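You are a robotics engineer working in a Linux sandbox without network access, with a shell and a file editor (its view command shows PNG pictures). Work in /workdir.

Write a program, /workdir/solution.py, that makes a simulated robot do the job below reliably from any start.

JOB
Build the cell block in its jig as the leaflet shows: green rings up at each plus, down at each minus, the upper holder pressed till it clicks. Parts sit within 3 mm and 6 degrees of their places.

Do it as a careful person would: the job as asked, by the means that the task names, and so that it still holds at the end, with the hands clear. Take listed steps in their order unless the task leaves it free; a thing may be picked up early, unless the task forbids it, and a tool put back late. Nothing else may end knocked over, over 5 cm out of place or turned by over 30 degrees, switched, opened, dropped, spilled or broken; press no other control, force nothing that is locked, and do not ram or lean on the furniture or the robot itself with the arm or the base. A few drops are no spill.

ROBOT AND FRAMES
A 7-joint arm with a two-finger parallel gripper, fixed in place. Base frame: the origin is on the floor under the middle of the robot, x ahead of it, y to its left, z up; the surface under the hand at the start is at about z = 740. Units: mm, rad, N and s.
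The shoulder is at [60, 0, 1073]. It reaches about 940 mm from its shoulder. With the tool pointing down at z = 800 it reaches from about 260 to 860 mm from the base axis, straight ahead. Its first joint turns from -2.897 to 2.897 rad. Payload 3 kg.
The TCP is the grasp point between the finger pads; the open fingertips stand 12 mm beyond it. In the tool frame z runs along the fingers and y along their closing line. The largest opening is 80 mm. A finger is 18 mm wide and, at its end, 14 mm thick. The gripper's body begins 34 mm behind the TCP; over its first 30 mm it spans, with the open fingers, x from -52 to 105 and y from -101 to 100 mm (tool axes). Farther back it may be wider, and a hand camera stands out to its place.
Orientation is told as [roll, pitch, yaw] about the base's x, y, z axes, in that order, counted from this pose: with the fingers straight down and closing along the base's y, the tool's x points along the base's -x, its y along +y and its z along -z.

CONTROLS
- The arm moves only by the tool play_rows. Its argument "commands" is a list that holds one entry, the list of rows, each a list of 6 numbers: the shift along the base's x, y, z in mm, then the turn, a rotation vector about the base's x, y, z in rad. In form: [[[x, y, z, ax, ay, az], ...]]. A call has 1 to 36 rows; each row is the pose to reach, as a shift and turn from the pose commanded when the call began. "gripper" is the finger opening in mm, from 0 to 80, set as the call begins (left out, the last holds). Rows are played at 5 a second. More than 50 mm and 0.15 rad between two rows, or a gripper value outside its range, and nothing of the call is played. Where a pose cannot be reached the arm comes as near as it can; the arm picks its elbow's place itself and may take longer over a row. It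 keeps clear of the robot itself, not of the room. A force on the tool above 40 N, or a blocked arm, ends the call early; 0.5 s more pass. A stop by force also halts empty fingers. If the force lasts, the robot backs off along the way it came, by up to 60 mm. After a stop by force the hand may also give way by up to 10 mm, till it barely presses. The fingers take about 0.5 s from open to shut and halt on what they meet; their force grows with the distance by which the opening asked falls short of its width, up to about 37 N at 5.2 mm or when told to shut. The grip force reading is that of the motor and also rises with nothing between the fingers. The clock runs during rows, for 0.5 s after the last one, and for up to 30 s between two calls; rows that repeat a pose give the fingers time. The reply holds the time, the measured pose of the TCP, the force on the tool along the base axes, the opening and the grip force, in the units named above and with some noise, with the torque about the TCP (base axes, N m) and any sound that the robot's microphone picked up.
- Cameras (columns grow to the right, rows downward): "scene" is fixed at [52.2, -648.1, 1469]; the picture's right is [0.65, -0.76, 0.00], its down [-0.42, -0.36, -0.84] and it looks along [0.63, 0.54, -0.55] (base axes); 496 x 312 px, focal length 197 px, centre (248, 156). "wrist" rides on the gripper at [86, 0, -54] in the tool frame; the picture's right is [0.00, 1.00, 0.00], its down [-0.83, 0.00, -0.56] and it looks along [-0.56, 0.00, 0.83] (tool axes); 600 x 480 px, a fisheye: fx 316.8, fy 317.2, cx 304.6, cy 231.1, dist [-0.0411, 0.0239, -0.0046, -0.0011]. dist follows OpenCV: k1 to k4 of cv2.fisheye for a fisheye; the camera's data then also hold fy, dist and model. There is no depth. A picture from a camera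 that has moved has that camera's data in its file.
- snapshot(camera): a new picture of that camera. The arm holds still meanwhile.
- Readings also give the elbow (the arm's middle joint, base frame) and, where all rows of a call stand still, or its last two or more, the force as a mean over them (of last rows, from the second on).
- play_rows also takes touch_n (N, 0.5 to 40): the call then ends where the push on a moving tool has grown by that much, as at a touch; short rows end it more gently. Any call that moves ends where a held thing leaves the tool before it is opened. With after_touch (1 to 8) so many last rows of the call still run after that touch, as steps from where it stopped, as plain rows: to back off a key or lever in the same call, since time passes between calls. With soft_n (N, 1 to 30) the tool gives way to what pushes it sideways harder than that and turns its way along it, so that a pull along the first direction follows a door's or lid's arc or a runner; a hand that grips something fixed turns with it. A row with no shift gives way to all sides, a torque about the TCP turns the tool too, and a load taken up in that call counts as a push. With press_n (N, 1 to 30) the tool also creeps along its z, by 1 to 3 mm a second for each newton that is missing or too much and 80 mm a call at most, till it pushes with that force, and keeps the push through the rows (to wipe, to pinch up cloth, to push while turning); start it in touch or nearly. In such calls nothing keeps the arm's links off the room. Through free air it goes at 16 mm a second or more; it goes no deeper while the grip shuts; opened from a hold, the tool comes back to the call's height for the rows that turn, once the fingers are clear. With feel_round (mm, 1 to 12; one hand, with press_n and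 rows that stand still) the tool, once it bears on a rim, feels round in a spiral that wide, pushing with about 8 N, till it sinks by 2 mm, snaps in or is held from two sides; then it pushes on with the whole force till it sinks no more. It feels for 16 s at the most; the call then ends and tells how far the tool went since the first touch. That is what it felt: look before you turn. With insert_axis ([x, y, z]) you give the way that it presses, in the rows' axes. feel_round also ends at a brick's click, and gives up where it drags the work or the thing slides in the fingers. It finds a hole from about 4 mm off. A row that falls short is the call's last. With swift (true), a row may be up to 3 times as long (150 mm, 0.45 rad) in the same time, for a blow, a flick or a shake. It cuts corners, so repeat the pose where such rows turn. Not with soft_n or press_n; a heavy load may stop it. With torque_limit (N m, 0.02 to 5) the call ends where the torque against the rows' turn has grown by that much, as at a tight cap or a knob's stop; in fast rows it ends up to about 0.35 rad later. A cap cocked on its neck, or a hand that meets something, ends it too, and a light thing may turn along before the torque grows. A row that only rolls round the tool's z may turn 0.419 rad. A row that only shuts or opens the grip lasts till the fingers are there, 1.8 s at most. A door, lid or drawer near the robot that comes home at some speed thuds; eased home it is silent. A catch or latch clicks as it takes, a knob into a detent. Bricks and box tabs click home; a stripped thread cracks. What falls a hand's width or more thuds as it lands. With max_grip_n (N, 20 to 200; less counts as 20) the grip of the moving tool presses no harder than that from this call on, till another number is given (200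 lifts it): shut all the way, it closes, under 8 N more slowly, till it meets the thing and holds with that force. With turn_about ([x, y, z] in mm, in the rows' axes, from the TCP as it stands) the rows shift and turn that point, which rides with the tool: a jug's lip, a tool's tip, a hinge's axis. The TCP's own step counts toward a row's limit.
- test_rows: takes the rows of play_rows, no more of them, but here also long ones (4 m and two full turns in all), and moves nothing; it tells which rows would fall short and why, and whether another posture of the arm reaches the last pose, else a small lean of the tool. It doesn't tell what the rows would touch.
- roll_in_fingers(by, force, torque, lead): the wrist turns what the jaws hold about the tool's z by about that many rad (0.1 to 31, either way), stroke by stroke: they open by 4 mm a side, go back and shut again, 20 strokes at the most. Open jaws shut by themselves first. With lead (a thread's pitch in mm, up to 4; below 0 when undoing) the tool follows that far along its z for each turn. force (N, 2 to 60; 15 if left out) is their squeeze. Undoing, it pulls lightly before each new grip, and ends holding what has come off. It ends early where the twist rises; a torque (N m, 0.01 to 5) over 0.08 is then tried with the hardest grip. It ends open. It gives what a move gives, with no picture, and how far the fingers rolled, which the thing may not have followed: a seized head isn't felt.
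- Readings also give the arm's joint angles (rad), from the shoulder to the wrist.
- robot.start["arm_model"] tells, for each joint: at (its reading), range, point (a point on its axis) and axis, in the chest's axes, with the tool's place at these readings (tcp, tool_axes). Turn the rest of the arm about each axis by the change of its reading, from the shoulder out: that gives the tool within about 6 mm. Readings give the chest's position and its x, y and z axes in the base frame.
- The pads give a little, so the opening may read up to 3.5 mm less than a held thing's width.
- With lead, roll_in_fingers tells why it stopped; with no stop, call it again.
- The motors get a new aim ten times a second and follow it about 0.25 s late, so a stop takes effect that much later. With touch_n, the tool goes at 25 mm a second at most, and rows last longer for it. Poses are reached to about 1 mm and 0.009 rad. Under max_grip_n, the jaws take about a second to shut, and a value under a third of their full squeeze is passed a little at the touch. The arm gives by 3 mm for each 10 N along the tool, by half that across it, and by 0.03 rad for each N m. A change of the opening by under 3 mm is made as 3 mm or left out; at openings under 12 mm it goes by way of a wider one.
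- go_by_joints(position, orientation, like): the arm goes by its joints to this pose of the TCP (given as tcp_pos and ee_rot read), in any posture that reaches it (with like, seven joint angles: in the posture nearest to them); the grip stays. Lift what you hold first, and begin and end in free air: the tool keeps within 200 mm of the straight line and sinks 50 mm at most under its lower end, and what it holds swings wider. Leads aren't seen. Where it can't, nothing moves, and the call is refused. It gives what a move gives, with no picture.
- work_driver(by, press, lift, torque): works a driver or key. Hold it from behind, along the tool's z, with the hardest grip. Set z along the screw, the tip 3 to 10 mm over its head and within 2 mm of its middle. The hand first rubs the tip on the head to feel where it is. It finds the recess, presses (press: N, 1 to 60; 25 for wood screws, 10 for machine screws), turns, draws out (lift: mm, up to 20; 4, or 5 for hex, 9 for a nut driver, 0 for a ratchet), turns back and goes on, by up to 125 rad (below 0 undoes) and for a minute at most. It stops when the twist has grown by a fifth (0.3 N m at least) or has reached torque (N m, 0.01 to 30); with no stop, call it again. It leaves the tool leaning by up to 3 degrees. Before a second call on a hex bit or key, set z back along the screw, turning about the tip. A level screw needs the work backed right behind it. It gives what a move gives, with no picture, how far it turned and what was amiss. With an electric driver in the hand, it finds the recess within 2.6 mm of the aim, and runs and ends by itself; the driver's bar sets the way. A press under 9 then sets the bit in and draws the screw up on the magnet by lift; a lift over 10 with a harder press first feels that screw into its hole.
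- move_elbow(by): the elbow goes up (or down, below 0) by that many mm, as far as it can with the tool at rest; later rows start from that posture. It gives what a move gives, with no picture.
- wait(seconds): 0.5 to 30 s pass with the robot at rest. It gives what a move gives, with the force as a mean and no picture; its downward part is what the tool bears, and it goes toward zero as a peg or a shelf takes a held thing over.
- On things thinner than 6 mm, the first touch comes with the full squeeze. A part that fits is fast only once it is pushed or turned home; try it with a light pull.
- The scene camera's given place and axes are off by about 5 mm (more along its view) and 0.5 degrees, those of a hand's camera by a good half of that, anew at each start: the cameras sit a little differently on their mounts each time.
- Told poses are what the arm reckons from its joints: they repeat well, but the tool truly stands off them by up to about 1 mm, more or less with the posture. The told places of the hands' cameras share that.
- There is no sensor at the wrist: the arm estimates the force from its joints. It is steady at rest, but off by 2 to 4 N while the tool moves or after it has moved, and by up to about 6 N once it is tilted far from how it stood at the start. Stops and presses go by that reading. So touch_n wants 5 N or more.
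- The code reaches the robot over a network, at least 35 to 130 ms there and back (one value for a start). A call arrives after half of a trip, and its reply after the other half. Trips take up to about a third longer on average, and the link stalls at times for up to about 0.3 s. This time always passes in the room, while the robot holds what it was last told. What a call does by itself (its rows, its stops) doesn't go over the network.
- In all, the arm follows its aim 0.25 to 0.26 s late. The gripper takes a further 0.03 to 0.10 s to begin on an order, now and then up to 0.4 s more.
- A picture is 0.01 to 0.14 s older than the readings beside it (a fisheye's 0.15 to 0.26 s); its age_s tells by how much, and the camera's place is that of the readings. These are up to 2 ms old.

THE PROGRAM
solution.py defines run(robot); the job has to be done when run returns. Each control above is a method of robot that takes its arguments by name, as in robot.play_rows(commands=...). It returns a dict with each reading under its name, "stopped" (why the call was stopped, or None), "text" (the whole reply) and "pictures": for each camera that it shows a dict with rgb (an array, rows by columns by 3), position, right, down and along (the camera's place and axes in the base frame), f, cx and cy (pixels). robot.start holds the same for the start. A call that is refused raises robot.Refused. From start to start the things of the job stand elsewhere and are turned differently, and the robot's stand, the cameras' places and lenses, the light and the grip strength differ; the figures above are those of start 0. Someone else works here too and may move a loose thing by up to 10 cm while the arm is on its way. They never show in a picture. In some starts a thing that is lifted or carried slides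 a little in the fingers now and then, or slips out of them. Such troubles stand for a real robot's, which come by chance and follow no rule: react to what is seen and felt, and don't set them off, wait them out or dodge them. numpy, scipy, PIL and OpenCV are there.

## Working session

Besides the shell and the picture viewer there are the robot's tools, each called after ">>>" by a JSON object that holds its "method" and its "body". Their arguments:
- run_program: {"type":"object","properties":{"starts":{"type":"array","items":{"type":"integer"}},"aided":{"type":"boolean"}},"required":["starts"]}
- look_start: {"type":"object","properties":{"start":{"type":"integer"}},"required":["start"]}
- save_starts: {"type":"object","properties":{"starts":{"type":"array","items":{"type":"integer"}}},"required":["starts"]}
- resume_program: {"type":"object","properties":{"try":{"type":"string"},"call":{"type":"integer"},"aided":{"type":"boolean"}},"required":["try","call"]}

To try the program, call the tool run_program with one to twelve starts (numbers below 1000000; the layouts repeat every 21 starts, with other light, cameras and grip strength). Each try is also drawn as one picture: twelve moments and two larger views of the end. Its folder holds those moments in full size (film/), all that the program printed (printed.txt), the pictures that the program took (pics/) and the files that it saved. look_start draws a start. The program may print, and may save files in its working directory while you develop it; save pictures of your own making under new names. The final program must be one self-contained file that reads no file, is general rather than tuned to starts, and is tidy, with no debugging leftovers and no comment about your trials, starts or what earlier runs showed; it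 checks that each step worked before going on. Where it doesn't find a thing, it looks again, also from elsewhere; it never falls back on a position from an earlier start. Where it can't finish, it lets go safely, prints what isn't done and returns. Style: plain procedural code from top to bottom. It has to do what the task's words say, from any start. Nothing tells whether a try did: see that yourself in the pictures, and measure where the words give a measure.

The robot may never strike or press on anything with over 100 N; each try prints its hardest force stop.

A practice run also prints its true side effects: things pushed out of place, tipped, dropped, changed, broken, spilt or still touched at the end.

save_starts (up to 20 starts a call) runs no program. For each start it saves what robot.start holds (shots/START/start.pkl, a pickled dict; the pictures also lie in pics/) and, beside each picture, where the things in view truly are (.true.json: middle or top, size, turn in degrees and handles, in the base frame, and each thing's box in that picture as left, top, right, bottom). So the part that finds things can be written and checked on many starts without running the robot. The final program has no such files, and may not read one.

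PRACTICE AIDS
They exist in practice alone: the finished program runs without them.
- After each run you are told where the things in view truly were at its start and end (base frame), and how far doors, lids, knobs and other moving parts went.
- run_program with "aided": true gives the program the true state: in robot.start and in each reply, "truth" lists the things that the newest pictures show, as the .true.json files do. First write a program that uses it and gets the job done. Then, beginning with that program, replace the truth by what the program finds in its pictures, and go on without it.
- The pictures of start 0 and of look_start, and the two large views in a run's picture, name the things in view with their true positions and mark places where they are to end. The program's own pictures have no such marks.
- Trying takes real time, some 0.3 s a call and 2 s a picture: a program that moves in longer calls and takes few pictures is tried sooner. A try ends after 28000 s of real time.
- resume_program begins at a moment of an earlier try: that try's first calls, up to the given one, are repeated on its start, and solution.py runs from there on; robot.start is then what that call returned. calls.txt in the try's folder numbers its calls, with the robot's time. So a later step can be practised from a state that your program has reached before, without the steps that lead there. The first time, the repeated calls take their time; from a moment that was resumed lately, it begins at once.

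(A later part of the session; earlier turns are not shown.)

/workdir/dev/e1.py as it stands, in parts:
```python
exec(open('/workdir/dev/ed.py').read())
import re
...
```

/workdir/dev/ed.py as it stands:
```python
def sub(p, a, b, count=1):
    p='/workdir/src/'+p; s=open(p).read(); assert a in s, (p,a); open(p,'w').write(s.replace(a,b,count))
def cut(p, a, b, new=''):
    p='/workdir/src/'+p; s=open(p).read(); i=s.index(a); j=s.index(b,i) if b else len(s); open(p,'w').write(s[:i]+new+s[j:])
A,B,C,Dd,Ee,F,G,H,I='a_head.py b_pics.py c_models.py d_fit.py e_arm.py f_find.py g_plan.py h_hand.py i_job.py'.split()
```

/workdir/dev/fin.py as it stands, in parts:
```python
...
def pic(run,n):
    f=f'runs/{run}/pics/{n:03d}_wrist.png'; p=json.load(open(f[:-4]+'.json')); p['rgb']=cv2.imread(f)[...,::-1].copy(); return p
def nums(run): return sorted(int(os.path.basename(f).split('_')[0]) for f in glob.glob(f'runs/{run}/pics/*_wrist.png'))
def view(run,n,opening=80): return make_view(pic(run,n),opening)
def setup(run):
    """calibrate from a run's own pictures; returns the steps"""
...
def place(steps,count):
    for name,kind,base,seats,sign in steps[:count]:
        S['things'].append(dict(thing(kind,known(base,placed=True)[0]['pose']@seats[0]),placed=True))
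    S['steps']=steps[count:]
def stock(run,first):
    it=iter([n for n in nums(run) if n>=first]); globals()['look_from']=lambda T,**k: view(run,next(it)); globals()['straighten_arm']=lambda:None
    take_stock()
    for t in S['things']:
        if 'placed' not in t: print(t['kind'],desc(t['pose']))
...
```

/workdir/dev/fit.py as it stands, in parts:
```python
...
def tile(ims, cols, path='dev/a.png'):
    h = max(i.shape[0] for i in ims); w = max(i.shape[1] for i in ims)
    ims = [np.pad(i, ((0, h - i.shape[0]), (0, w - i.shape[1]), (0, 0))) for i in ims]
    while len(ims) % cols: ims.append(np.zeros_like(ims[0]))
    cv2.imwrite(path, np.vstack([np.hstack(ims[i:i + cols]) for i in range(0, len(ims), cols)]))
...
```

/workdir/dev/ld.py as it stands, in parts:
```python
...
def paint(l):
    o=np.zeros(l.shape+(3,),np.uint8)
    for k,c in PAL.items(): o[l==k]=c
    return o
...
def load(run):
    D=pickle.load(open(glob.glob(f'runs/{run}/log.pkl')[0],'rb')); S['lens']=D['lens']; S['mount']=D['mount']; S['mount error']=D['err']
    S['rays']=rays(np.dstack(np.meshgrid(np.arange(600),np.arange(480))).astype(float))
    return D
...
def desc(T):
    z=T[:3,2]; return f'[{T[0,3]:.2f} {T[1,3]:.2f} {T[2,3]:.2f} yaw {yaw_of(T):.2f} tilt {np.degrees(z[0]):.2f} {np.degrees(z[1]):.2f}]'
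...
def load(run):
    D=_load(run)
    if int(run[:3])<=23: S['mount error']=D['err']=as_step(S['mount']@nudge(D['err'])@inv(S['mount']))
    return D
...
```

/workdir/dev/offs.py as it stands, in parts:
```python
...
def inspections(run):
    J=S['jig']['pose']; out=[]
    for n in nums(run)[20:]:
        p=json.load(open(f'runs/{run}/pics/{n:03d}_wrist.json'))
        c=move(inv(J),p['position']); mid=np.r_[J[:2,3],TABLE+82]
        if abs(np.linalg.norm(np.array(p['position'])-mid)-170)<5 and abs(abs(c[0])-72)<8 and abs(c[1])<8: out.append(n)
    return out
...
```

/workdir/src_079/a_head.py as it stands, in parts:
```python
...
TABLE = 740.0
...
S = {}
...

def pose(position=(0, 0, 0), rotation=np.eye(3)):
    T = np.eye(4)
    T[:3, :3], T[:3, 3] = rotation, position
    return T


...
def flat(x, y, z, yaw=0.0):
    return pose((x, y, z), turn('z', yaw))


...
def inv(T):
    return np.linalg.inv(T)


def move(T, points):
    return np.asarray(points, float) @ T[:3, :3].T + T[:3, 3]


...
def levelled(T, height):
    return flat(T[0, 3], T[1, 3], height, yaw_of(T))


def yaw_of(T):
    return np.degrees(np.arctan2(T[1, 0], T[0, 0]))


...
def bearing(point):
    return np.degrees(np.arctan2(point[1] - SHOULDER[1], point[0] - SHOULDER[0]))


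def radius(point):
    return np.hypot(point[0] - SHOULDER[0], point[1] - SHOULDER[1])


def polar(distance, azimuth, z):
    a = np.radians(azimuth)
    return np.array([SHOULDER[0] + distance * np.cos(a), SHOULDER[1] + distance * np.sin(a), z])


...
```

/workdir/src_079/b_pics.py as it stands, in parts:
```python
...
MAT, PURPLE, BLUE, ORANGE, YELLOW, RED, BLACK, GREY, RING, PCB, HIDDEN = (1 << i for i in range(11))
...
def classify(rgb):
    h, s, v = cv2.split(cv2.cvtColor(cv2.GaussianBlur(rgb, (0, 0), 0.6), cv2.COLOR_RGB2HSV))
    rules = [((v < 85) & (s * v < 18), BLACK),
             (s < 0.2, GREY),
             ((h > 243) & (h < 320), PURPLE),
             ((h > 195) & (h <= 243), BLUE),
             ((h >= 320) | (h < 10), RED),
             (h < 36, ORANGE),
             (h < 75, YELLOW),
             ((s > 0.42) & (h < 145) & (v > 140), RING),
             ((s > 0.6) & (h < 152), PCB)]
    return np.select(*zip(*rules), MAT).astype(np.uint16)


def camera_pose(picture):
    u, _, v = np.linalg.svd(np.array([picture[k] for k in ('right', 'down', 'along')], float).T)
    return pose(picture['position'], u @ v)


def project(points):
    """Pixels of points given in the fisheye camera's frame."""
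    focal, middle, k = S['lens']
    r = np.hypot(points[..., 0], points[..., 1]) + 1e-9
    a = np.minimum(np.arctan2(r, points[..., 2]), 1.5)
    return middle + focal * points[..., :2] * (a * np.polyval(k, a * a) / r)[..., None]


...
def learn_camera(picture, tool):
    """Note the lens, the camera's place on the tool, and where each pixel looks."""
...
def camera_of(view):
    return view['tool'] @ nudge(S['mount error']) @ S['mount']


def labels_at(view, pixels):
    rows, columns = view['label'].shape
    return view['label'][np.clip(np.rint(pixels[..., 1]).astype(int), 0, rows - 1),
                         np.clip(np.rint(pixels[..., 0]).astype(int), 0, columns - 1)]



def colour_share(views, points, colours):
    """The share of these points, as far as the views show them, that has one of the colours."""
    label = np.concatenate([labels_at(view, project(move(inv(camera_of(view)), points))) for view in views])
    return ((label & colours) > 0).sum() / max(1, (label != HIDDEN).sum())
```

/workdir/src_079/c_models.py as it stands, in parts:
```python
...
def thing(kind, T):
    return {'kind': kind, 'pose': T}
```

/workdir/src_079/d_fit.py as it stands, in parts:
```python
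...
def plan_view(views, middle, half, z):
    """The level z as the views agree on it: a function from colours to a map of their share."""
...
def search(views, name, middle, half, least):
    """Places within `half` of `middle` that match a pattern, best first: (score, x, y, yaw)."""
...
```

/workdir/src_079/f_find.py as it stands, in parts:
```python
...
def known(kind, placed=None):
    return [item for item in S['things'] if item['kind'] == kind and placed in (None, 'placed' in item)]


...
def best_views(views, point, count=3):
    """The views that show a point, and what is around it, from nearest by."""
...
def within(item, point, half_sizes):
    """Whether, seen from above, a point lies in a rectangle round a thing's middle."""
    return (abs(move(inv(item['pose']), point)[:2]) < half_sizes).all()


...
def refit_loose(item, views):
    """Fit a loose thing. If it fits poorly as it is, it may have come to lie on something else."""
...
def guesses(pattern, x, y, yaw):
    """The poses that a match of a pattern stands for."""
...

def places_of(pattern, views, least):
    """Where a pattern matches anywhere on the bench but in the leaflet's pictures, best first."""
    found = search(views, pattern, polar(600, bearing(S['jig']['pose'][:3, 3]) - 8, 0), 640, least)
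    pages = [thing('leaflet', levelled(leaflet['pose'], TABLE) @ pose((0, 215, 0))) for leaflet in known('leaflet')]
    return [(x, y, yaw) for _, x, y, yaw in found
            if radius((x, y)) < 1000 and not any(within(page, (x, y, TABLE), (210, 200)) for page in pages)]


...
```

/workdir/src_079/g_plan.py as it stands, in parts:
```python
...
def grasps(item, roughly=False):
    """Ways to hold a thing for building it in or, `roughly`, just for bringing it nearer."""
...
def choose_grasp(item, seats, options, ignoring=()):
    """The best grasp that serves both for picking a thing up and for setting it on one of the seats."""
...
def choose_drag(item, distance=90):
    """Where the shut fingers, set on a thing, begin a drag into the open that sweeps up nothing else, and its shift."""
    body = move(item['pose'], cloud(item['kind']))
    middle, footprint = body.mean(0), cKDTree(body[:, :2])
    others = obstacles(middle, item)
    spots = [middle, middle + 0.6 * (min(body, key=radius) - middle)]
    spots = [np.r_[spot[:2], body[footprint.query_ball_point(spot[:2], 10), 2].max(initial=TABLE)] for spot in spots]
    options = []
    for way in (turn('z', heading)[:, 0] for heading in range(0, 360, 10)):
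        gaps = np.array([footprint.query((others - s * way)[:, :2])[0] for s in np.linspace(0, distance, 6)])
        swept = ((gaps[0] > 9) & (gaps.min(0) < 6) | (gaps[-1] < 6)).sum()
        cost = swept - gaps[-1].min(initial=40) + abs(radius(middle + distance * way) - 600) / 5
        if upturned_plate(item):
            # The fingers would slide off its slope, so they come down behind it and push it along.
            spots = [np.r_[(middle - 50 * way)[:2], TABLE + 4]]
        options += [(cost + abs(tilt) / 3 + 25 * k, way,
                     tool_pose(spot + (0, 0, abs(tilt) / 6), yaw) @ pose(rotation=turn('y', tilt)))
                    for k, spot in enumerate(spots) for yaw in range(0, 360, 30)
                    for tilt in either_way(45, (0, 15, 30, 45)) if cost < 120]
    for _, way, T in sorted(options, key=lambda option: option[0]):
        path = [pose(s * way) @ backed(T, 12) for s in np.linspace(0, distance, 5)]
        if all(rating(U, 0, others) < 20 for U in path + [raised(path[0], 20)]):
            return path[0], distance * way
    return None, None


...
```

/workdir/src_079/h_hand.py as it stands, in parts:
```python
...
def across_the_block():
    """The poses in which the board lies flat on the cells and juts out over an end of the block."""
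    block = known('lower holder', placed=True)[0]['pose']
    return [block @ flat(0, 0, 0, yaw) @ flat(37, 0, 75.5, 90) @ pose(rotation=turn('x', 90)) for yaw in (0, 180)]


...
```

View /workdir/dev/a.png

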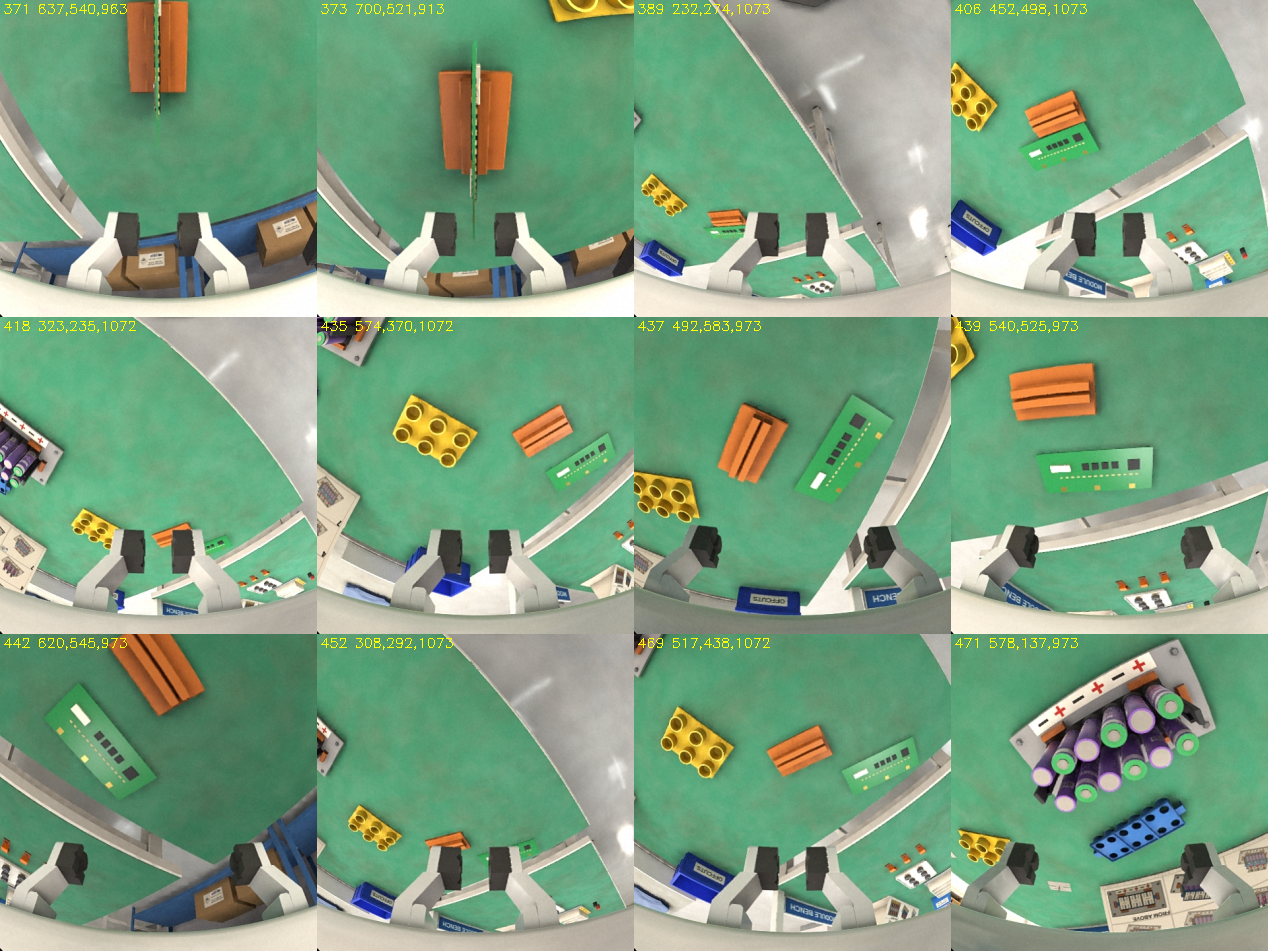

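```bash
cd /workdir; cat dev/ld.py; cat > /tmp/t.py <<'EOF'
exec(open('/workdir/dev/fin.py').read())
run='079_start153'
steps=setup(run); place(steps,13)
COL={MAT:(90,120,90),PURPLE:(200,0,160),BLUE:(255,80,0),ORANGE:(0,120,255),YELLOW:(0,230,230),RED:(0,0,255),BLACK:(0,0,0),GREY:(200,200,200),RING:(0,255,0),PCB:(255,255,0),HIDDEN:(60,60,60)}
tiles=[]
N=nums(run); print([n for n in N if n>470][:40])
for n,c in ((406,(600,620)),(435,(590,670)),(437,(590,670)),(439,(590,670)),(442,(590,670)),(469,(530,683))):
    v=view(run,n); im=np.zeros((480,600,3),np.uint8)
    for k,col in COL.items(): im[v['label']==k]=col
    px=project(move(inv(camera_of(v)),[(*c,743)]))[0].astype(int); x,y=np.clip(px,(105,105),(495,375))
    raw=np.clip(v['rgb'],0,255).astype(np.uint8)[...,::-1]
    tiles.append(np.vstack([raw[y-105:y+105,x-105:x+105],im[y-105:y+105,x-105:x+105]]))
    hsv=cv2.cvtColor(cv2.GaussianBlur(v['rgb'],(0,0),0.6),cv2.COLOR_RGB2HSV)
    for name,off in (('board',(0,-22)),('mat',(-130,-60))):
        q=project(move(inv(camera_of(v)),[(c[0]+off[0],c[1]+off[1],743)]))[0].astype(int)
        print(n,name,np.median(hsv[q[1]-2:q[1]+3,q[0]-2:q[0]+3].reshape(-1,3),0).round(2),end=' | ')
    print()
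cv2.imwrite('dev/b.png',np.hstack(tiles))
EOF
python /tmp/t.py
```

```text
import glob, pickle, sys, os
os.chdir('/workdir')
for f in sorted(glob.glob('/workdir/src/*.py')): exec(compile(open(f).read(), f, 'exec'), globals())
PAL={MAT:(60,110,60),PURPLE:(200,0,200),BLUE:(255,80,0),ORANGE:(0,140,255),YELLOW:(0,255,255),RED:(0,0,255),BLACK:(0,0,0),GREY:(200,200,200),PCB:(0,255,0),RING:(200,255,150),HIDDEN:(90,60,60)}
def paint(l):
    o=np.zeros(l.shape+(3,),np.uint8)
    for k,c in PAL.items(): o[l==k]=c
    return o
def tile(ims, cols, path='dev/a.png'):
    ims=[i if i.ndim==3 else np.dstack([i]*3) for i in ims]
    h = max(i.shape[0] for i in ims); w = max(i.shape[1] for i in ims)
    ims = [np.pad(i, ((0, h - i.shape[0]), (0, w - i.shape[1]), (0, 0))) for i in ims]
    while len(ims) % cols: ims.append(np.zeros_like(ims[0]))
    cv2.imwrite(path, np.vstack([np.hstack(ims[i:i + cols]) for i in range(0, len(ims), cols)]))
import time, json
def startpic(s):
    d=pickle.load(open(f'shots/{s}/start.pkl','rb'))
    return d
def toolof(r): return pose(r['tcp_pos'], Rotation.from_euler('xyz', r['ee_rot']).as_matrix() @ FINGERS_DOWN)
def begin(s):
    d=startpic(s); learn_camera(d['pictures']['wrist'], toolof(d)); return d
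TRUTH=pickle.load(open('dev/truth.pkl','rb'))
def overlay(view,items,others=(),sc=3,pad=15,g=.8,reach=2,crop=None):
    O=[outline(view,it,list(items)+list(others)) for it in items]
    uv=np.vstack([o[1] for o in O])
    if not len(uv): return np.zeros((5,5,3),np.uint8)
    x0,y0=np.maximum(uv.min(0)-pad,0).astype(int); x1,y1=np.minimum(uv.max(0)+pad,[600,480]).astype(int)
    if crop: x0,y0,x1,y1=crop
    im=(255*np.clip(view['rgb'][y0:y1,x0:x1,::-1]/255.,0,1)**g).astype(np.uint8)
    im=cv2.resize(im,None,fx=sc,fy=sc,interpolation=cv2.INTER_CUBIC)
    for P,px,n,c in O:
        if not len(P): continue
        out,ok=find_edges(view,px,n,c,reach)
        for (u,v),o,k in zip(px,out,ok):
            cv2.circle(im,(int(((u-x0+.5)*sc-.5)*16),int(((v-y0+.5)*sc-.5)*16)),16,(0,0,255) if k and abs(o)<.6 else (0,255,255) if k else (255,255,0),-1,cv2.LINE_AA,4)
    return im
np.set_printoptions(precision=2,suppress=True,linewidth=170)
def survey_of(s,run='008'):
    begin(s); L,T=pickle.load(open(f'runs/{run}_start{s}/views.pkl','rb'))
    return [make_view(p,p.get('opening',80)) for t,p in L],T
def load(run):
    D=pickle.load(open(glob.glob(f'runs/{run}/log.pkl')[0],'rb')); S['lens']=D['lens']; S['mount']=D['mount']; S['mount error']=D['err']
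    S['rays']=rays(np.dstack(np.meshgrid(np.arange(600),np.arange(480))).astype(float))
    return D
def views_of(D,idx=None):
    return [make_view(D['pics'][i],D['pics'][i]['opening']) for i in (range(len(D['pics'])) if idx is None else idx)]
def desc(T):
    z=T[:3,2]; return f'[{T[0,3]:.2f} {T[1,3]:.2f} {T[2,3]:.2f} yaw {yaw_of(T):.2f} tilt {np.degrees(z[0]):.2f} {np.degrees(z[1]):.2f}]'
def debug(*a): print(*a)
_load=load
def load(run):
    D=_load(run)
    if int(run[:3])<=23: S['mount error']=D['err']=as_step(S['mount']@nudge(D['err'])@inv(S['mount']))
    return D
def recal(D,spread=(0.1,0.05,0.1,.7,.7,.7)):
    V=views_of(D,range(1,6)); j=[t for t in D['things'] if t['kind']=='jig'][0]
    S['mount error']=np.r_[camera_shift(V),0,0,0]
    return fit(thing('jig',flat(*j['pose'][:2,3],748.2,yaw_of(j['pose']))),V,[8,8,.2,.15,.15,3],reaches=(8,5,3,2,2),mount_spread=np.array(spread))
def raw(D,i):
    return np.clip(balance(D['pics'][i]['rgb'].astype(np.float32))[...,::-1],0,255).astype(np.uint8)
def closeup(D,idx,point,half=90,sc=2,n=1):
    V=views_of(D,idx); out=[]
    for v in best_views(V,np.array(point,float),n):
        u,w=project(move(inv(camera_of(v)),point)).astype(int); im=np.pad(np.clip(v['rgb'][...,::-1],0,255).astype(np.uint8),((half,half),(half,half),(0,0)))
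        out.append(cv2.resize(im[w:w+2*half,u:u+2*half],None,fx=sc,fy=sc,interpolation=cv2.INTER_CUBIC))
    return out
def last(D,n=11): return range(len(D['pics'])-n,len(D['pics']))
marks [1. 0. 1. 0. 1. 0.]
[471, 473, 475, 481, 483, 485, 487, 489, 491, 493, 495, 497, 500, 502, 504, 509, 511, 513, 515, 517, 519, 521, 523, 525, 528, 530, 532, 537, 539, 541, 543, 545, 547, 549, 551, 553, 556, 558, 560, 565]
406 board [141.29   0.68 148.92] | 406 mat [150.15   0.44 133.93] | 
435 board [144.27   0.49 168.25] | 435 mat [150.57   0.44 135.57] | 
437 board [141.48   0.67 150.52] | 437 mat [150.22   0.44 127.03] | 
439 board [142.54   0.52 164.63] | 439 mat [149.7    0.44 131.42] | 
442 board [145.27   0.42 184.86] | 442 mat [149.69   0.45 134.29] | 
469 board [147.94   0.36 178.26] | 469 mat [152.28   0.47 133.37] | 
```

View /workdir/dev/b.png

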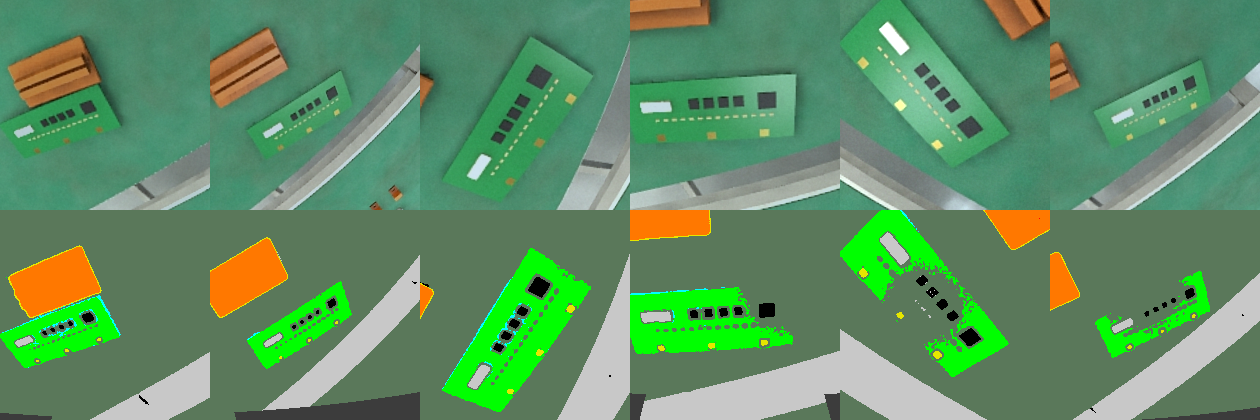

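```bash
cd /workdir; cat > /tmp/t.py <<'EOF'
exec(open('/workdir/dev/fin.py').read())
debug=lambda *a:None
D=pickle.load(open('runs/062_start105/log.pkl','rb'))
rules={'a':lambda h,s,v:(h<149)&(v>160),'b':lambda h,s,v:(h<150)&(v>165),'c':lambda h,s,v:(v-160>6*(h-148))&(v>155)&(h<151)}
worst=[]
for run in sorted(os.path.basename(d) for d in glob.glob('runs/06[37]_start*')+glob.glob('runs/07[69]_start*')):
    S.pop('gain',None)
    p=pic(run,0); learn_camera(p,camera_pose(p)@inv(D['mount']))
    out={k:(0,0) for k in rules}; V=[]
    for n in nums(run)[6:16]:
        v=view(run,n); h,s,val=cv2.split(cv2.cvtColor(cv2.GaussianBlur(v['rgb'],(0,0),0.6),cv2.COLOR_RGB2HSV))
        cam=camera_of(v); d=S['rays']@cam[:3,:3].T
        mat=(v['label']==MAT)&(d[...,2]<-0.45)
        core=cv2.erode(mat.astype(np.uint8),np.ones((7,7)))>0
        V.append(np.percentile(val[core],[50,99.5]))
        for k,r in rules.items():
            m=cv2.erode((r(h,s,val)&mat).astype(np.uint8),np.ones((3,3))).sum()
            out[k]=max(out[k],(int(m),n))
    print(run,np.max(V,0).round(),out)
EOF
python /tmp/t.py
```

```text
063_start100 [140. 179.] {'a': (40, 31), 'b': (128, 31), 'c': (78, 31)}
063_start101 [140. 162.] {'a': (11, 24), 'b': (9, 27), 'c': (12, 24)}
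063_start102 [140. 171.] {'a': (41, 26), 'b': (24, 26), 'c': (32, 26)}
063_start103 [140. 161.] {'a': (11, 18), 'b': (9, 18), 'c': (13, 18)}
063_start104 [140. 163.] {'a': (3, 24), 'b': (3, 24), 'c': (3, 24)}
063_start117 [140. 167.] {'a': (1, 21), 'b': (1, 21), 'c': (1, 21)}
063_start118 [140. 165.] {'a': (18, 24), 'b': (13, 24), 'c': (31, 37)}
063_start119 [140. 180.] {'a': (94, 39), 'b': (74, 39), 'c': (237, 39)}
063_start120 [140. 170.] {'a': (3, 36), 'b': (3, 36), 'c': (4, 21)}
063_start121 [140. 165.] {'a': (24, 18), 'b': (18, 18), 'c': (26, 18)}
063_start122 [140. 175.] {'a': (5, 21), 'b': (5, 21), 'c': (6, 21)}
063_start123 [140. 165.] {'a': (4, 24), 'b': (3, 42), 'c': (5, 24)}
067_start124 [140. 166.] {'a': (9, 34), 'b': (7, 21), 'c': (25, 34)}
067_start125 [140. 164.] {'a': (7, 24), 'b': (8, 24), 'c': (8, 24)}
067_start126 [140. 168.] {'a': (16, 18), 'b': (14, 18), 'c': (18, 18)}
067_start127 [140. 174.] {'a': (8, 31), 'b': (7, 18), 'c': (21, 42)}
067_start128 [140. 162.] {'a': (14, 21), 'b': (8, 21), 'c': (16, 21)}
067_start129 [140. 167.] {'a': (24, 34), 'b': (3, 24), 'c': (15, 34)}
067_start130 [141. 161.] {'a': (5, 21), 'b': (5, 21), 'c': (12, 21)}
067_start131 [140. 163.] {'a': (4, 42), 'b': (2, 42), 'c': (10, 42)}
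067_start132 [140. 163.] {'a': (7, 18), 'b': (7, 18), 'c': (7, 18)}
067_start133 [140. 167.] {'a': (11, 37), 'b': (10, 24), 'c': (11, 37)}
067_start134 [140. 162.] {'a': (4, 18), 'b': (4, 18), 'c': (5, 18)}
067_start135 [140. 169.] {'a': (2, 26), 'b': (1, 33), 'c': (4, 39)}
076_start136 [140. 162.] {'a': (9, 18), 'b': (8, 18), 'c': (9, 18)}
076_start137 [140. 181.] {'a': (38, 37), 'b': (196, 37), 'c': (187, 37)}
076_start138 [140. 163.] {'a': (1, 29), 'b': (0, 42), 'c': (1, 29)}
076_start139 [140. 175.] {'a': (263, 31), 'b': (135, 31), 'c': (292, 31)}
076_start140 [140. 173.] {'a': (48, 42), 'b': (13, 24), 'c': (51, 42)}
076_start141 [140. 170.] {'a': (17, 18), 'b': (14, 18), 'c': (19, 18)}
076_start142 [140. 167.] {'a': (19, 24), 'b': (10, 24), 'c': (18, 24)}
076_start143 [140. 165.] {'a': (15, 21), 'b': (13, 21), 'c': (18, 21)}
076_start144 [140. 163.] {'a': (8, 18), 'b': (4, 18), 'c': (9, 18)}
076_start145 [140. 164.] {'a': (9, 18), 'b': (8, 18), 'c': (11, 18)}
076_start146 [140. 157.] {'a': (10, 29), 'b': (10, 29), 'c': (14, 24)}
076_start147 [140. 168.] {'a': (5, 18), 'b': (4, 18), 'c': (4, 18)}
079_start148 [140. 178.] {'a': (201, 39), 'b': (59, 39), 'c': (200, 39)}
079_start149 [140. 166.] {'a': (17, 18), 'b': (11, 21), 'c': (22, 18)}
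079_start150 [141. 169.] {'a': (3, 26), 'b': (2, 26), 'c': (6, 21)}
079_start151 [140. 157.] {'a': (11, 27), 'b': (10, 27), 'c': (14, 27)}
079_start152 [140. 176.] {'a': (84, 37), 'b': (138, 37), 'c': (136, 39)}
079_start153 [140. 166.] {'a': (25, 31), 'b': (9, 18), 'c': (24, 31)}
079_start154 [140. 169.] {'a': (105, 37), 'b': (23, 24), 'c': (94, 37)}
079_start155 [140. 169.] {'a': (61, 35), 'b': (1, 35), 'c': (56, 43)}
079_start156 [140. 174.] {'a': (43, 31), 'b': (42, 31), 'c': (278, 39)}
079_start157 [140. 159.] {'a': (8, 18), 'b': (7, 18), 'c': (9, 18)}
079_start158 [140. 162.] {'a': (11, 21), 'b': (9, 21), 'c': (14, 21)}
079_start159 [139. 166.] {'a': (5, 37), 'b': (0, 45), 'c': (2, 37)}
```

```bash
cd /workdir; cat > /tmp/e.py <<'EOF'
exec(open('/workdir/dev/ed.py').read())
sub(B,"""             ((s > 0.6) & (h < 152), PCB)]""","""             ((s > 0.6) & (h < 152) | (h < 149) & (v > 160), PCB)]""")
sub(G,"""        cost = swept - gaps[-1].min(initial=40) + abs(radius(middle + distance * way) - 600) / 5
""","""        end, beyond = middle + distance * way, body * (1, 1, 0) + (0, 0, TABLE) + (distance + 30) * way
        off_the_bench = colour_share(best_views(S['survey'], end, 1) or S['survey'], beyond, GREY)
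        cost = swept - gaps[-1].min(initial=40) + abs(radius(end) - 600) / 5 + 150 * off_the_bench
""")
EOF
python /tmp/e.py; cat > /tmp/t.py <<'EOF'
exec(open('/workdir/dev/fin.py').read())
run='079_start153'
steps=setup(run); place(steps,13)
S['stand']=thing('stand',flat(620,547,740,-18))
for first in (389,418,452,481,509):
    print('---',first)
    try: stock(run,first)
    except StopIteration: print('ran out')
    for b in known('board'):
        hold=choose_grasp(b,across_the_block(),grasps(b,True)); T,shift=choose_drag(b)
        print('hold',hold is not None,'drag',shift, None if T is None else desc(T))
EOF
python /tmp/t.py
```

```text
marks [1. 0. 1. 0. 1. 0.]
--- 389
leaflet [960.35 112.75 740.00 yaw -96.00 tilt 28.49 -2.99]
caddy [715.72 -245.59 739.59 yaw 55.70 tilt 0.00 0.00]
caddy [735.80 392.47 738.06 yaw 92.04 tilt 0.00 0.00]
upper holder [806.76 49.65 739.47 yaw 99.41 tilt 0.00 0.00]
plate [901.14 -195.61 739.89 yaw 146.92 tilt 0.00 0.00]
plate [820.84 -383.67 739.15 yaw 118.24 tilt 0.00 0.00]
plate [671.35 -428.43 739.40 yaw 74.46 tilt 0.00 0.00]
board [658.66 569.02 743.50 yaw 163.50 tilt 16.28 54.94]
stand [620.00 547.00 740.00 yaw -18.00 tilt 0.00 -0.00]
hold False drag [-57.85  68.94   0.  ] [662.41 596.50 761.19 yaw 30.00 tilt 24.81 14.32]
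--- 418
stray [609.97 651.97 765.  ] board [605.69 635.03 743.06 yaw 163.61 tilt 16.17 54.96] [0.19, 0.88, 0.85, 0.17, 0.51, 0.46]
leaflet [958.35 108.75 740.00 yaw -96.00 tilt 28.49 -2.99]
caddy [716.56 -244.23 739.54 yaw 55.67 tilt 0.00 0.00]
caddy [735.50 391.07 739.47 yaw 92.25 tilt 0.00 0.00]
upper holder [806.50 49.45 739.77 yaw 99.58 tilt 0.00 0.00]
plate [671.29 -428.04 740.44 yaw 74.48 tilt 0.00 0.00]
plate [820.51 -383.50 740.04 yaw 118.26 tilt 0.00 0.00]
plate [901.14 -195.76 739.22 yaw 146.99 tilt 0.00 0.00]
stand [620.00 547.00 740.00 yaw -18.00 tilt 0.00 -0.00]
board [605.69 635.03 743.06 yaw 163.61 tilt 16.17 54.96]
hold False drag [-88.63  15.63   0.  ] [609.39 662.52 761.03 yaw 30.00 tilt 24.81 14.32]
--- 452
stray [663.97 135.97 765.  ] board [649.84 90.02 829.09 yaw 95.15 tilt 31.07 12.43] [0.08, 0.07, 0.06, 0.0, 0.07, 0.09]
stray [663.97  95.97 765.  ] board [648.97 53.01 844.63 yaw -157.44 tilt -43.23 11.75] [0.1, 0.18, 0.12, 0.06, 0.16, 0.11]
leaflet [958.35 106.75 740.00 yaw -96.00 tilt 28.49 -2.99]
caddy [716.25 -244.64 739.07 yaw 55.69 tilt 0.00 0.00]
caddy [734.93 391.71 739.11 yaw 92.16 tilt 0.00 0.00]
upper holder [806.50 49.68 739.57 yaw 99.48 tilt 0.00 0.00]
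plate [820.66 -383.58 739.59 yaw 118.17 tilt 0.00 0.00]
plate [671.32 -428.38 739.50 yaw 74.60 tilt 0.00 0.00]
plate [900.88 -195.63 740.16 yaw 147.11 tilt 0.00 0.00]
stand [620.00 547.00 740.00 yaw -18.00 tilt 0.00 -0.00]
--- 481
leaflet [958.35 108.75 740.00 yaw -96.00 tilt 28.49 -2.99]
caddy [715.83 -245.55 738.85 yaw 55.61 tilt 0.00 0.00]
caddy [735.77 392.16 739.03 yaw 92.29 tilt 0.00 0.00]
upper holder [806.43 49.79 739.41 yaw 99.43 tilt 0.00 0.00]
plate [900.92 -195.77 739.62 yaw 146.81 tilt 0.00 0.00]
plate [820.76 -384.24 738.46 yaw 118.28 tilt 0.00 0.00]
plate [671.17 -428.71 739.02 yaw 74.48 tilt 0.00 0.00]
stand [620.00 547.00 740.00 yaw -18.00 tilt 0.00 -0.00]
--- 509
stray [659.97 107.97 765.  ] board [619.31 103.39 817.75 yaw -91.56 tilt 53.38 -3.26] [0.06, 0.09, 0.07, 0.06, 0.05, 0.03]
leaflet [958.35 106.75 740.00 yaw -96.00 tilt 28.49 -2.99]
caddy [716.19 -244.34 739.61 yaw 55.71 tilt 0.00 0.00]
caddy [735.51 390.63 739.88 yaw 92.52 tilt 0.00 0.00]
upper holder [806.46 49.26 740.15 yaw 99.52 tilt 0.00 0.00]
plate [820.41 -383.50 740.05 yaw 118.25 tilt 0.00 0.00]
plate [900.94 -195.81 739.69 yaw 147.06 tilt 0.00 0.00]
plate [671.14 -428.19 740.34 yaw 74.50 tilt 0.00 0.00]
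stand [620.00 547.00 740.00 yaw -18.00 tilt 0.00 -0.00]
```

```bash
cd /workdir; cat > /tmp/t.py <<'EOF'
exec(open('/workdir/dev/fin.py').read())
run='079_start153'
steps=setup(run); place(steps,13)
S['stand']=thing('stand',flat(620,547,740,-18))
tiles=[]
for first in (452,481,509):
    V=[view(run,n) for n in [n for n in nums(run) if n>=first][:9]]
    for pat in ('lying board','stray board'):
        print(first,pat,np.round(search(V,pat,polar(600,0,0),640,0.1)[:5],2).tolist())
    pts,share=plan_view(V,np.array([550,620,0]),170,744)
    tiles.append(cv2.resize((255*share(PCB|RING)).astype(np.uint8),None,fx=2,fy=2))
    T=guesses('lying board',530,683,-16)
    for U in T:
        sh=best_views(V,U[:3,3]); U,s=refit_loose(thing('board',U),sh); print(desc(U),s,len(sh))
    v=V[-1]; tiles.append(cv2.resize(paint(v['label']),(428,342)))
tile(tiles,4,'dev/b.png')
EOF
python /tmp/t.py
```

```text
marks [1. 0. 1. 0. 1. 0.]
452 lying board [[0.13, 968.95, -543.05, 16.0]]
452 stray board [[0.49, 944.24, -483.76, 0.0], [0.35, 664.24, 136.24, 90.0], [0.18, 764.24, 384.24, 90.0], [0.15, 742.24, -257.76, 60.0]]
[538.64 715.65 741.45 yaw -16.57 tilt -16.34 -54.92] 0.47718631178707227 3
[519.46 651.91 742.08 yaw 163.55 tilt 16.23 54.95] 0.6634615384615384 3
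481 lying board []
481 stray board [[0.26, 668.24, 106.24, 80.0], [0.17, 762.24, 388.24, 90.0], [0.15, 742.24, -257.76, 60.0]]
[537.94 714.12 742.78 yaw -16.98 tilt -16.73 -54.80] 0.4766355140186916 3
[518.88 650.88 743.10 yaw 163.20 tilt 16.56 54.85] 0.6878504672897197 3
509 lying board []
509 stray board [[0.31, 660.24, 106.24, 90.0], [0.15, 766.24, 388.24, 100.0], [0.15, 738.24, -263.76, 60.0]]
[537.57 715.65 742.89 yaw -15.99 tilt -15.79 -55.08] 0.5755395683453237 2
[519.26 651.90 743.22 yaw 164.06 tilt 15.73 55.09] 0.7948717948717948 2
```

View /workdir/dev/b.png

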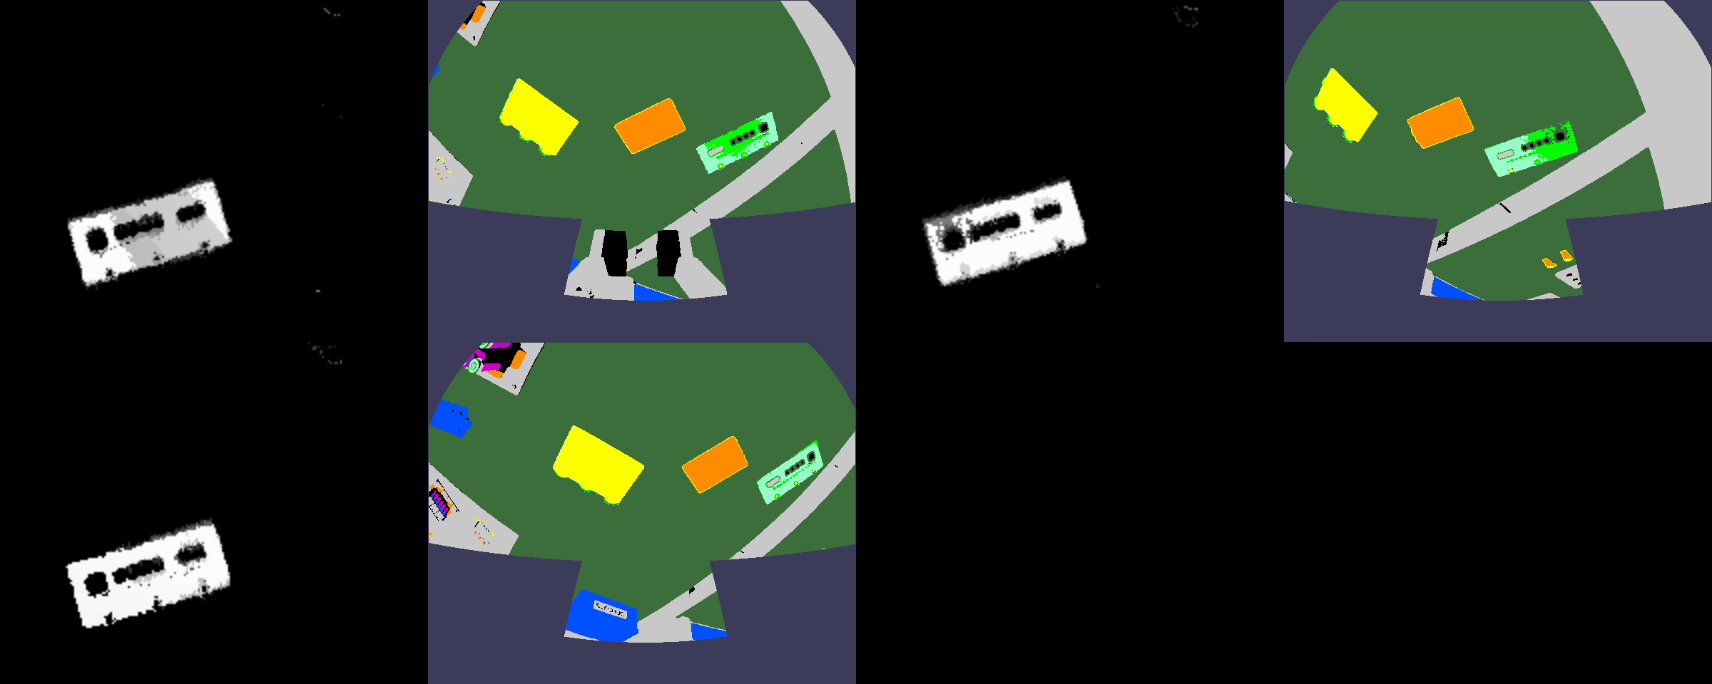

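```bash
cd /workdir; cat > /tmp/t.py <<'EOF'
exec(open('/workdir/dev/fin.py').read())
debug=lambda *a:None
tiles=[]
for run in ('079_start153','079_start149','076_start141','079_start152','079_start159','079_start151'):
    S.pop('gain',None); steps=setup(run); J=S['jig']['pose']
    N=nums(run); k=[i for i,n in enumerate(N) if abs(json.load(open(f'runs/{run}/pics/{n:03d}_wrist.json'))['position'][2]-1073)<8]
    V=[view(run,N[i]) for i in k[:9]]
    u,v=np.meshgrid(np.arange(-900,901,4.),np.arange(600,-401,-4.))
    P=move(levelled(J,TABLE),np.dstack([u,v,0*u])); acc=np.zeros(u.shape+(3,)); w=np.zeros(u.shape)
    for vw in V:
        cam=camera_of(vw); down=(cam[2,3]-TABLE)/np.linalg.norm(P-cam[:3,3],axis=2)
        px=project(move(inv(cam),P)); ok=(labels_at(vw,px)!=HIDDEN)*down**8
        acc+=ok[...,None]*cv2.remap(vw['rgb'],px.astype(np.float32),None,cv2.INTER_LINEAR); w+=ok
    im=np.clip(acc/(w[...,None]+1e-9),0,255).astype(np.uint8)[...,::-1].copy()
    for x in range(-800,801,200): cv2.putText(im,str(x),((x+900)//4-10,245),0,.33,(0,255,255),1); cv2.line(im,((x+900)//4,228),((x+900)//4,234),(0,255,255))
    for y in range(-200,601,200): cv2.putText(im,str(y),(0,(600-y)//4+4),0,.33,(0,255,255),1)
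    c=polar(600,bearing(J[:3,3])-8,0); sq=move(inv(J),[c+(a,b,748) for a,b in ((640,640),(640,-640),(-640,-640),(-640,640))])
    cv2.polylines(im,[np.c_[(sq[:,0]+900)/4,(600-sq[:,1])/4].astype(np.int32)],True,(0,0,255))
    cv2.putText(im,run+' '+str(J[:2,3].round()),(40,12),0,.4,(0,255,255),1); tiles.append(im)
tile(tiles,3,'dev/b.png')
EOF
python /tmp/t.py
```

```text
(no output)
```

View /workdir/dev/b.png

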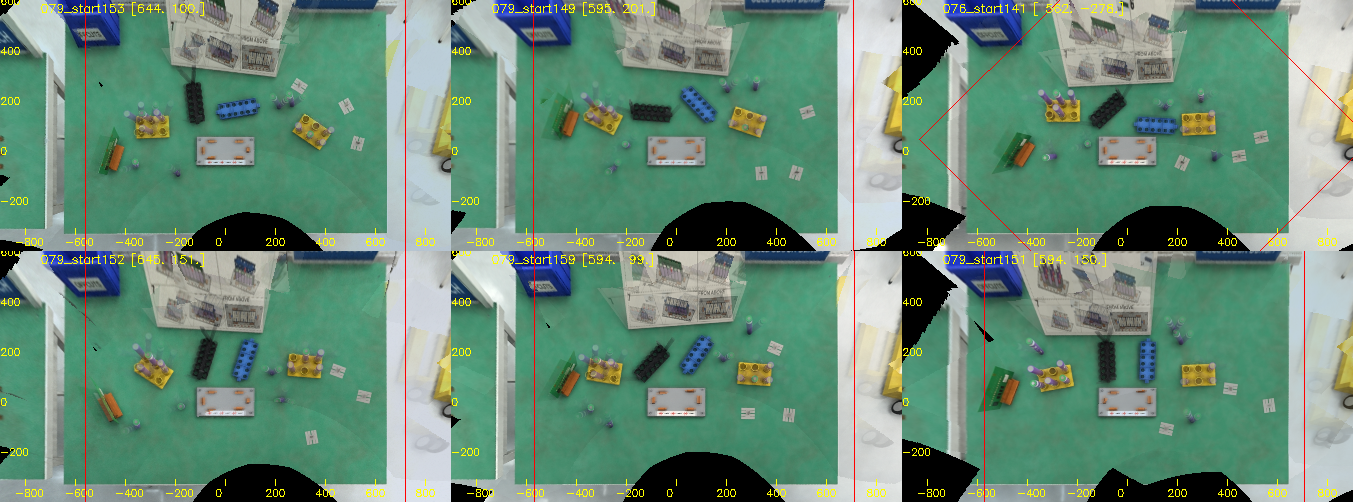

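```bash
cd /workdir; cat > /tmp/t.py <<'EOF'
exec(open('/workdir/dev/fin.py').read())
debug=lambda *a:None
seen=set()
for run in sorted(os.path.basename(d) for d in glob.glob('runs/07[69]_start*')):
    lay=int(run.split('start')[1])%21
    if lay in seen: continue
    seen.add(lay)
    S.pop('gain',None); steps=setup(run); J=S['jig']['pose']
    N=nums(run); k=[i for i,n in enumerate(N) if abs(json.load(open(f'runs/{run}/pics/{n:03d}_wrist.json'))['position'][2]-1073)<8]
    V=[view(run,N[i]) for i in k[:9]]
    L=levelled(J,TABLE)
    def edge(f,rng):
        for s in rng:
            if colour_share(V,move(L,f(s)),GREY)>0.6: return s
    print(run,lay,J[:2,3].round(),round(yaw_of(J)),edge(lambda s:[(-s,v,0) for v in range(-200,100,10)],range(560,760,4)),edge(lambda s:[(s,v,0) for v in range(-250,-100,10)],range(560,760,4)),edge(lambda s:[(u,-s,0) for u in range(-500,-250,10)],range(220,460,4)))
EOF
python /tmp/t.py
```

```text
076_start136 10 [596.  99.] -90 648 648 336
076_start137 11 [596. 149.] -90 648 648 332
076_start138 12 [595. 101.] -90 652 648 336
076_start139 13 [595. 100.] -90 648 648 336
076_start140 14 [594. 151.] -90 648 648 336
076_start141 15 [ 562. -278.] -135 648 648 332
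076_start142 16 [594. 100.] -90 648 648 332
076_start143 17 [595. 201.] -90 648 648 332
076_start144 18 [594. 150.] -90 648 648 336
076_start145 19 [594. 101.] -90 648 648 336
076_start146 20 [595.  99.] -90 648 648 332
076_start147 0 [594. 150.] -90 648 648 332
079_start148 1 [595.  98.] -90 648 648 332
079_start149 2 [595. 201.] -90 648 648 332
079_start150 3 [644. 100.] -90 648 648 332
079_start151 4 [594. 150.] -90 648 648 336
079_start152 5 [645. 151.] -90 648 648 332
079_start153 6 [644. 100.] -90 648 648 336
079_start154 7 [596. 101.] -90 648 648 336
079_start155 8 [595. 101.] -90 648 648 332
079_start156 9 [595. 100.] -90 648 648 332
```

```bash
cd /workdir; cat > /tmp/e.py <<'EOF'
exec(open('/workdir/dev/ed.py').read())
sub(G,"""        end, beyond = middle + distance * way, body * (1, 1, 0) + (0, 0, TABLE) + (distance + 30) * way
        off_the_bench = colour_share(best_views(S['survey'], end, 1) or S['survey'], beyond, GREY)
        cost = swept - gaps[-1].min(initial=40) + abs(radius(end) - 600) / 5 + 150 * off_the_bench
""","""        cost = (swept - gaps[-1].min(initial=40) + abs(radius(middle + distance * way) - 600) / 5
                + max(0, 40 - room_to_the_edge(body + distance * way)))
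""")
sub(F,'''def places_of(pattern, views, least):
    """Where a pattern matches anywhere on the bench but in the leaflet's pictures, best first."""
    found = search(views, pattern, polar(600, bearing(S['jig']['pose'][:3, 3]) - 8, 0), 640, least)
    pages = [thing('leaflet', levelled(leaflet['pose'], TABLE) @ pose((0, 215, 0))) for leaflet in known('leaflet')]
    return [(x, y, yaw) for _, x, y, yaw in found
            if radius((x, y)) < 1000 and not any(within(page, (x, y, TABLE), (210, 200)) for page in pages)]
''','''def room_to_the_edge(points):
    """How far these points keep from the sides and the front of the bench, to which the jig is screwed."""
    along, back, _ = move(inv(S['jig']['pose']), points).T
    return min(np.min(648 - abs(along)), np.min(back + 332))


def places_of(pattern, views, least):
    """Where a pattern matches anywhere on the bench but in the leaflet's pictures, best first."""
    found = search(views, pattern, S['jig']['pose'][:3, 3], 700, least)
    pages = [thing('leaflet', levelled(leaflet['pose'], TABLE) @ pose((0, 215, 0))) for leaflet in known('leaflet')]
    return [(x, y, yaw) for _, x, y, yaw in found if radius((x, y)) < 1000 and room_to_the_edge((x, y, TABLE)) > 10
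            and not any(within(page, (x, y, TABLE), (210, 200)) for page in pages)]
''')
EOF
python /tmp/e.py; cat > /tmp/t.py <<'EOF'
exec(open('/workdir/dev/fin.py').read())
run='079_start153'
steps=setup(run); place(steps,13)
S['stand']=thing('stand',flat(620,547,740,-18))
import contextlib,io
for first in (389,418,452,481,509):
    t=time.time()
    with contextlib.redirect_stdout(io.StringIO()): stock(run,first)
    print('---',first,round(time.time()-t),[i['kind'] for i in S['things'] if 'placed' not in i])
    for b in known('board'):
        hold=choose_grasp(b,across_the_block(),grasps(b,True)); T,shift=choose_drag(b)
        print(desc(b['pose']),'hold',hold is not None,'drag',shift, None if T is None else desc(T))
EOF
python /tmp/t.py
```

```text
marks [1. 0. 1. 0. 1. 0.]
--- 389 17 ['leaflet', 'caddy', 'caddy', 'upper holder', 'plate', 'plate', 'plate', 'board', 'stand']
[658.64 569.02 743.52 yaw 163.48 tilt 16.29 54.93] hold False drag [-68.94  57.85   0.  ] [662.41 596.50 761.22 yaw 30.00 tilt 24.81 14.32]
--- 418 17 ['leaflet', 'caddy', 'caddy', 'upper holder', 'plate', 'plate', 'plate', 'board', 'stand']
[605.05 636.62 741.91 yaw 163.34 tilt 16.42 54.89] hold False drag [-88.63 -15.63   0.  ] [608.89 664.08 759.61 yaw 30.00 tilt 24.81 14.32]
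--- 452 16 ['leaflet', 'caddy', 'caddy', 'upper holder', 'plate', 'plate', 'plate', 'board', 'stand']
[519.46 651.89 742.10 yaw 163.54 tilt 16.23 54.95] hold True drag [-68.94 -57.85   0.  ] [525.70 680.83 758.49 yaw -150.00 tilt 12.84 7.41]
--- 481 16 ['leaflet', 'caddy', 'caddy', 'upper holder', 'plate', 'plate', 'plate', 'board', 'stand']
[518.88 650.89 743.09 yaw 163.19 tilt 16.57 54.85] hold True drag [-68.94 -57.85   0.  ] [525.30 679.77 759.48 yaw -150.00 tilt 12.84 7.41]
--- 509 17 ['leaflet', 'caddy', 'caddy', 'upper holder', 'plate', 'plate', 'plate', 'board', 'stand']
[519.25 651.90 743.23 yaw 164.06 tilt 15.73 55.09] hold True drag [-68.94 -57.85   0.  ] [525.21 680.91 759.62 yaw -150.00 tilt 12.84 7.41]
```

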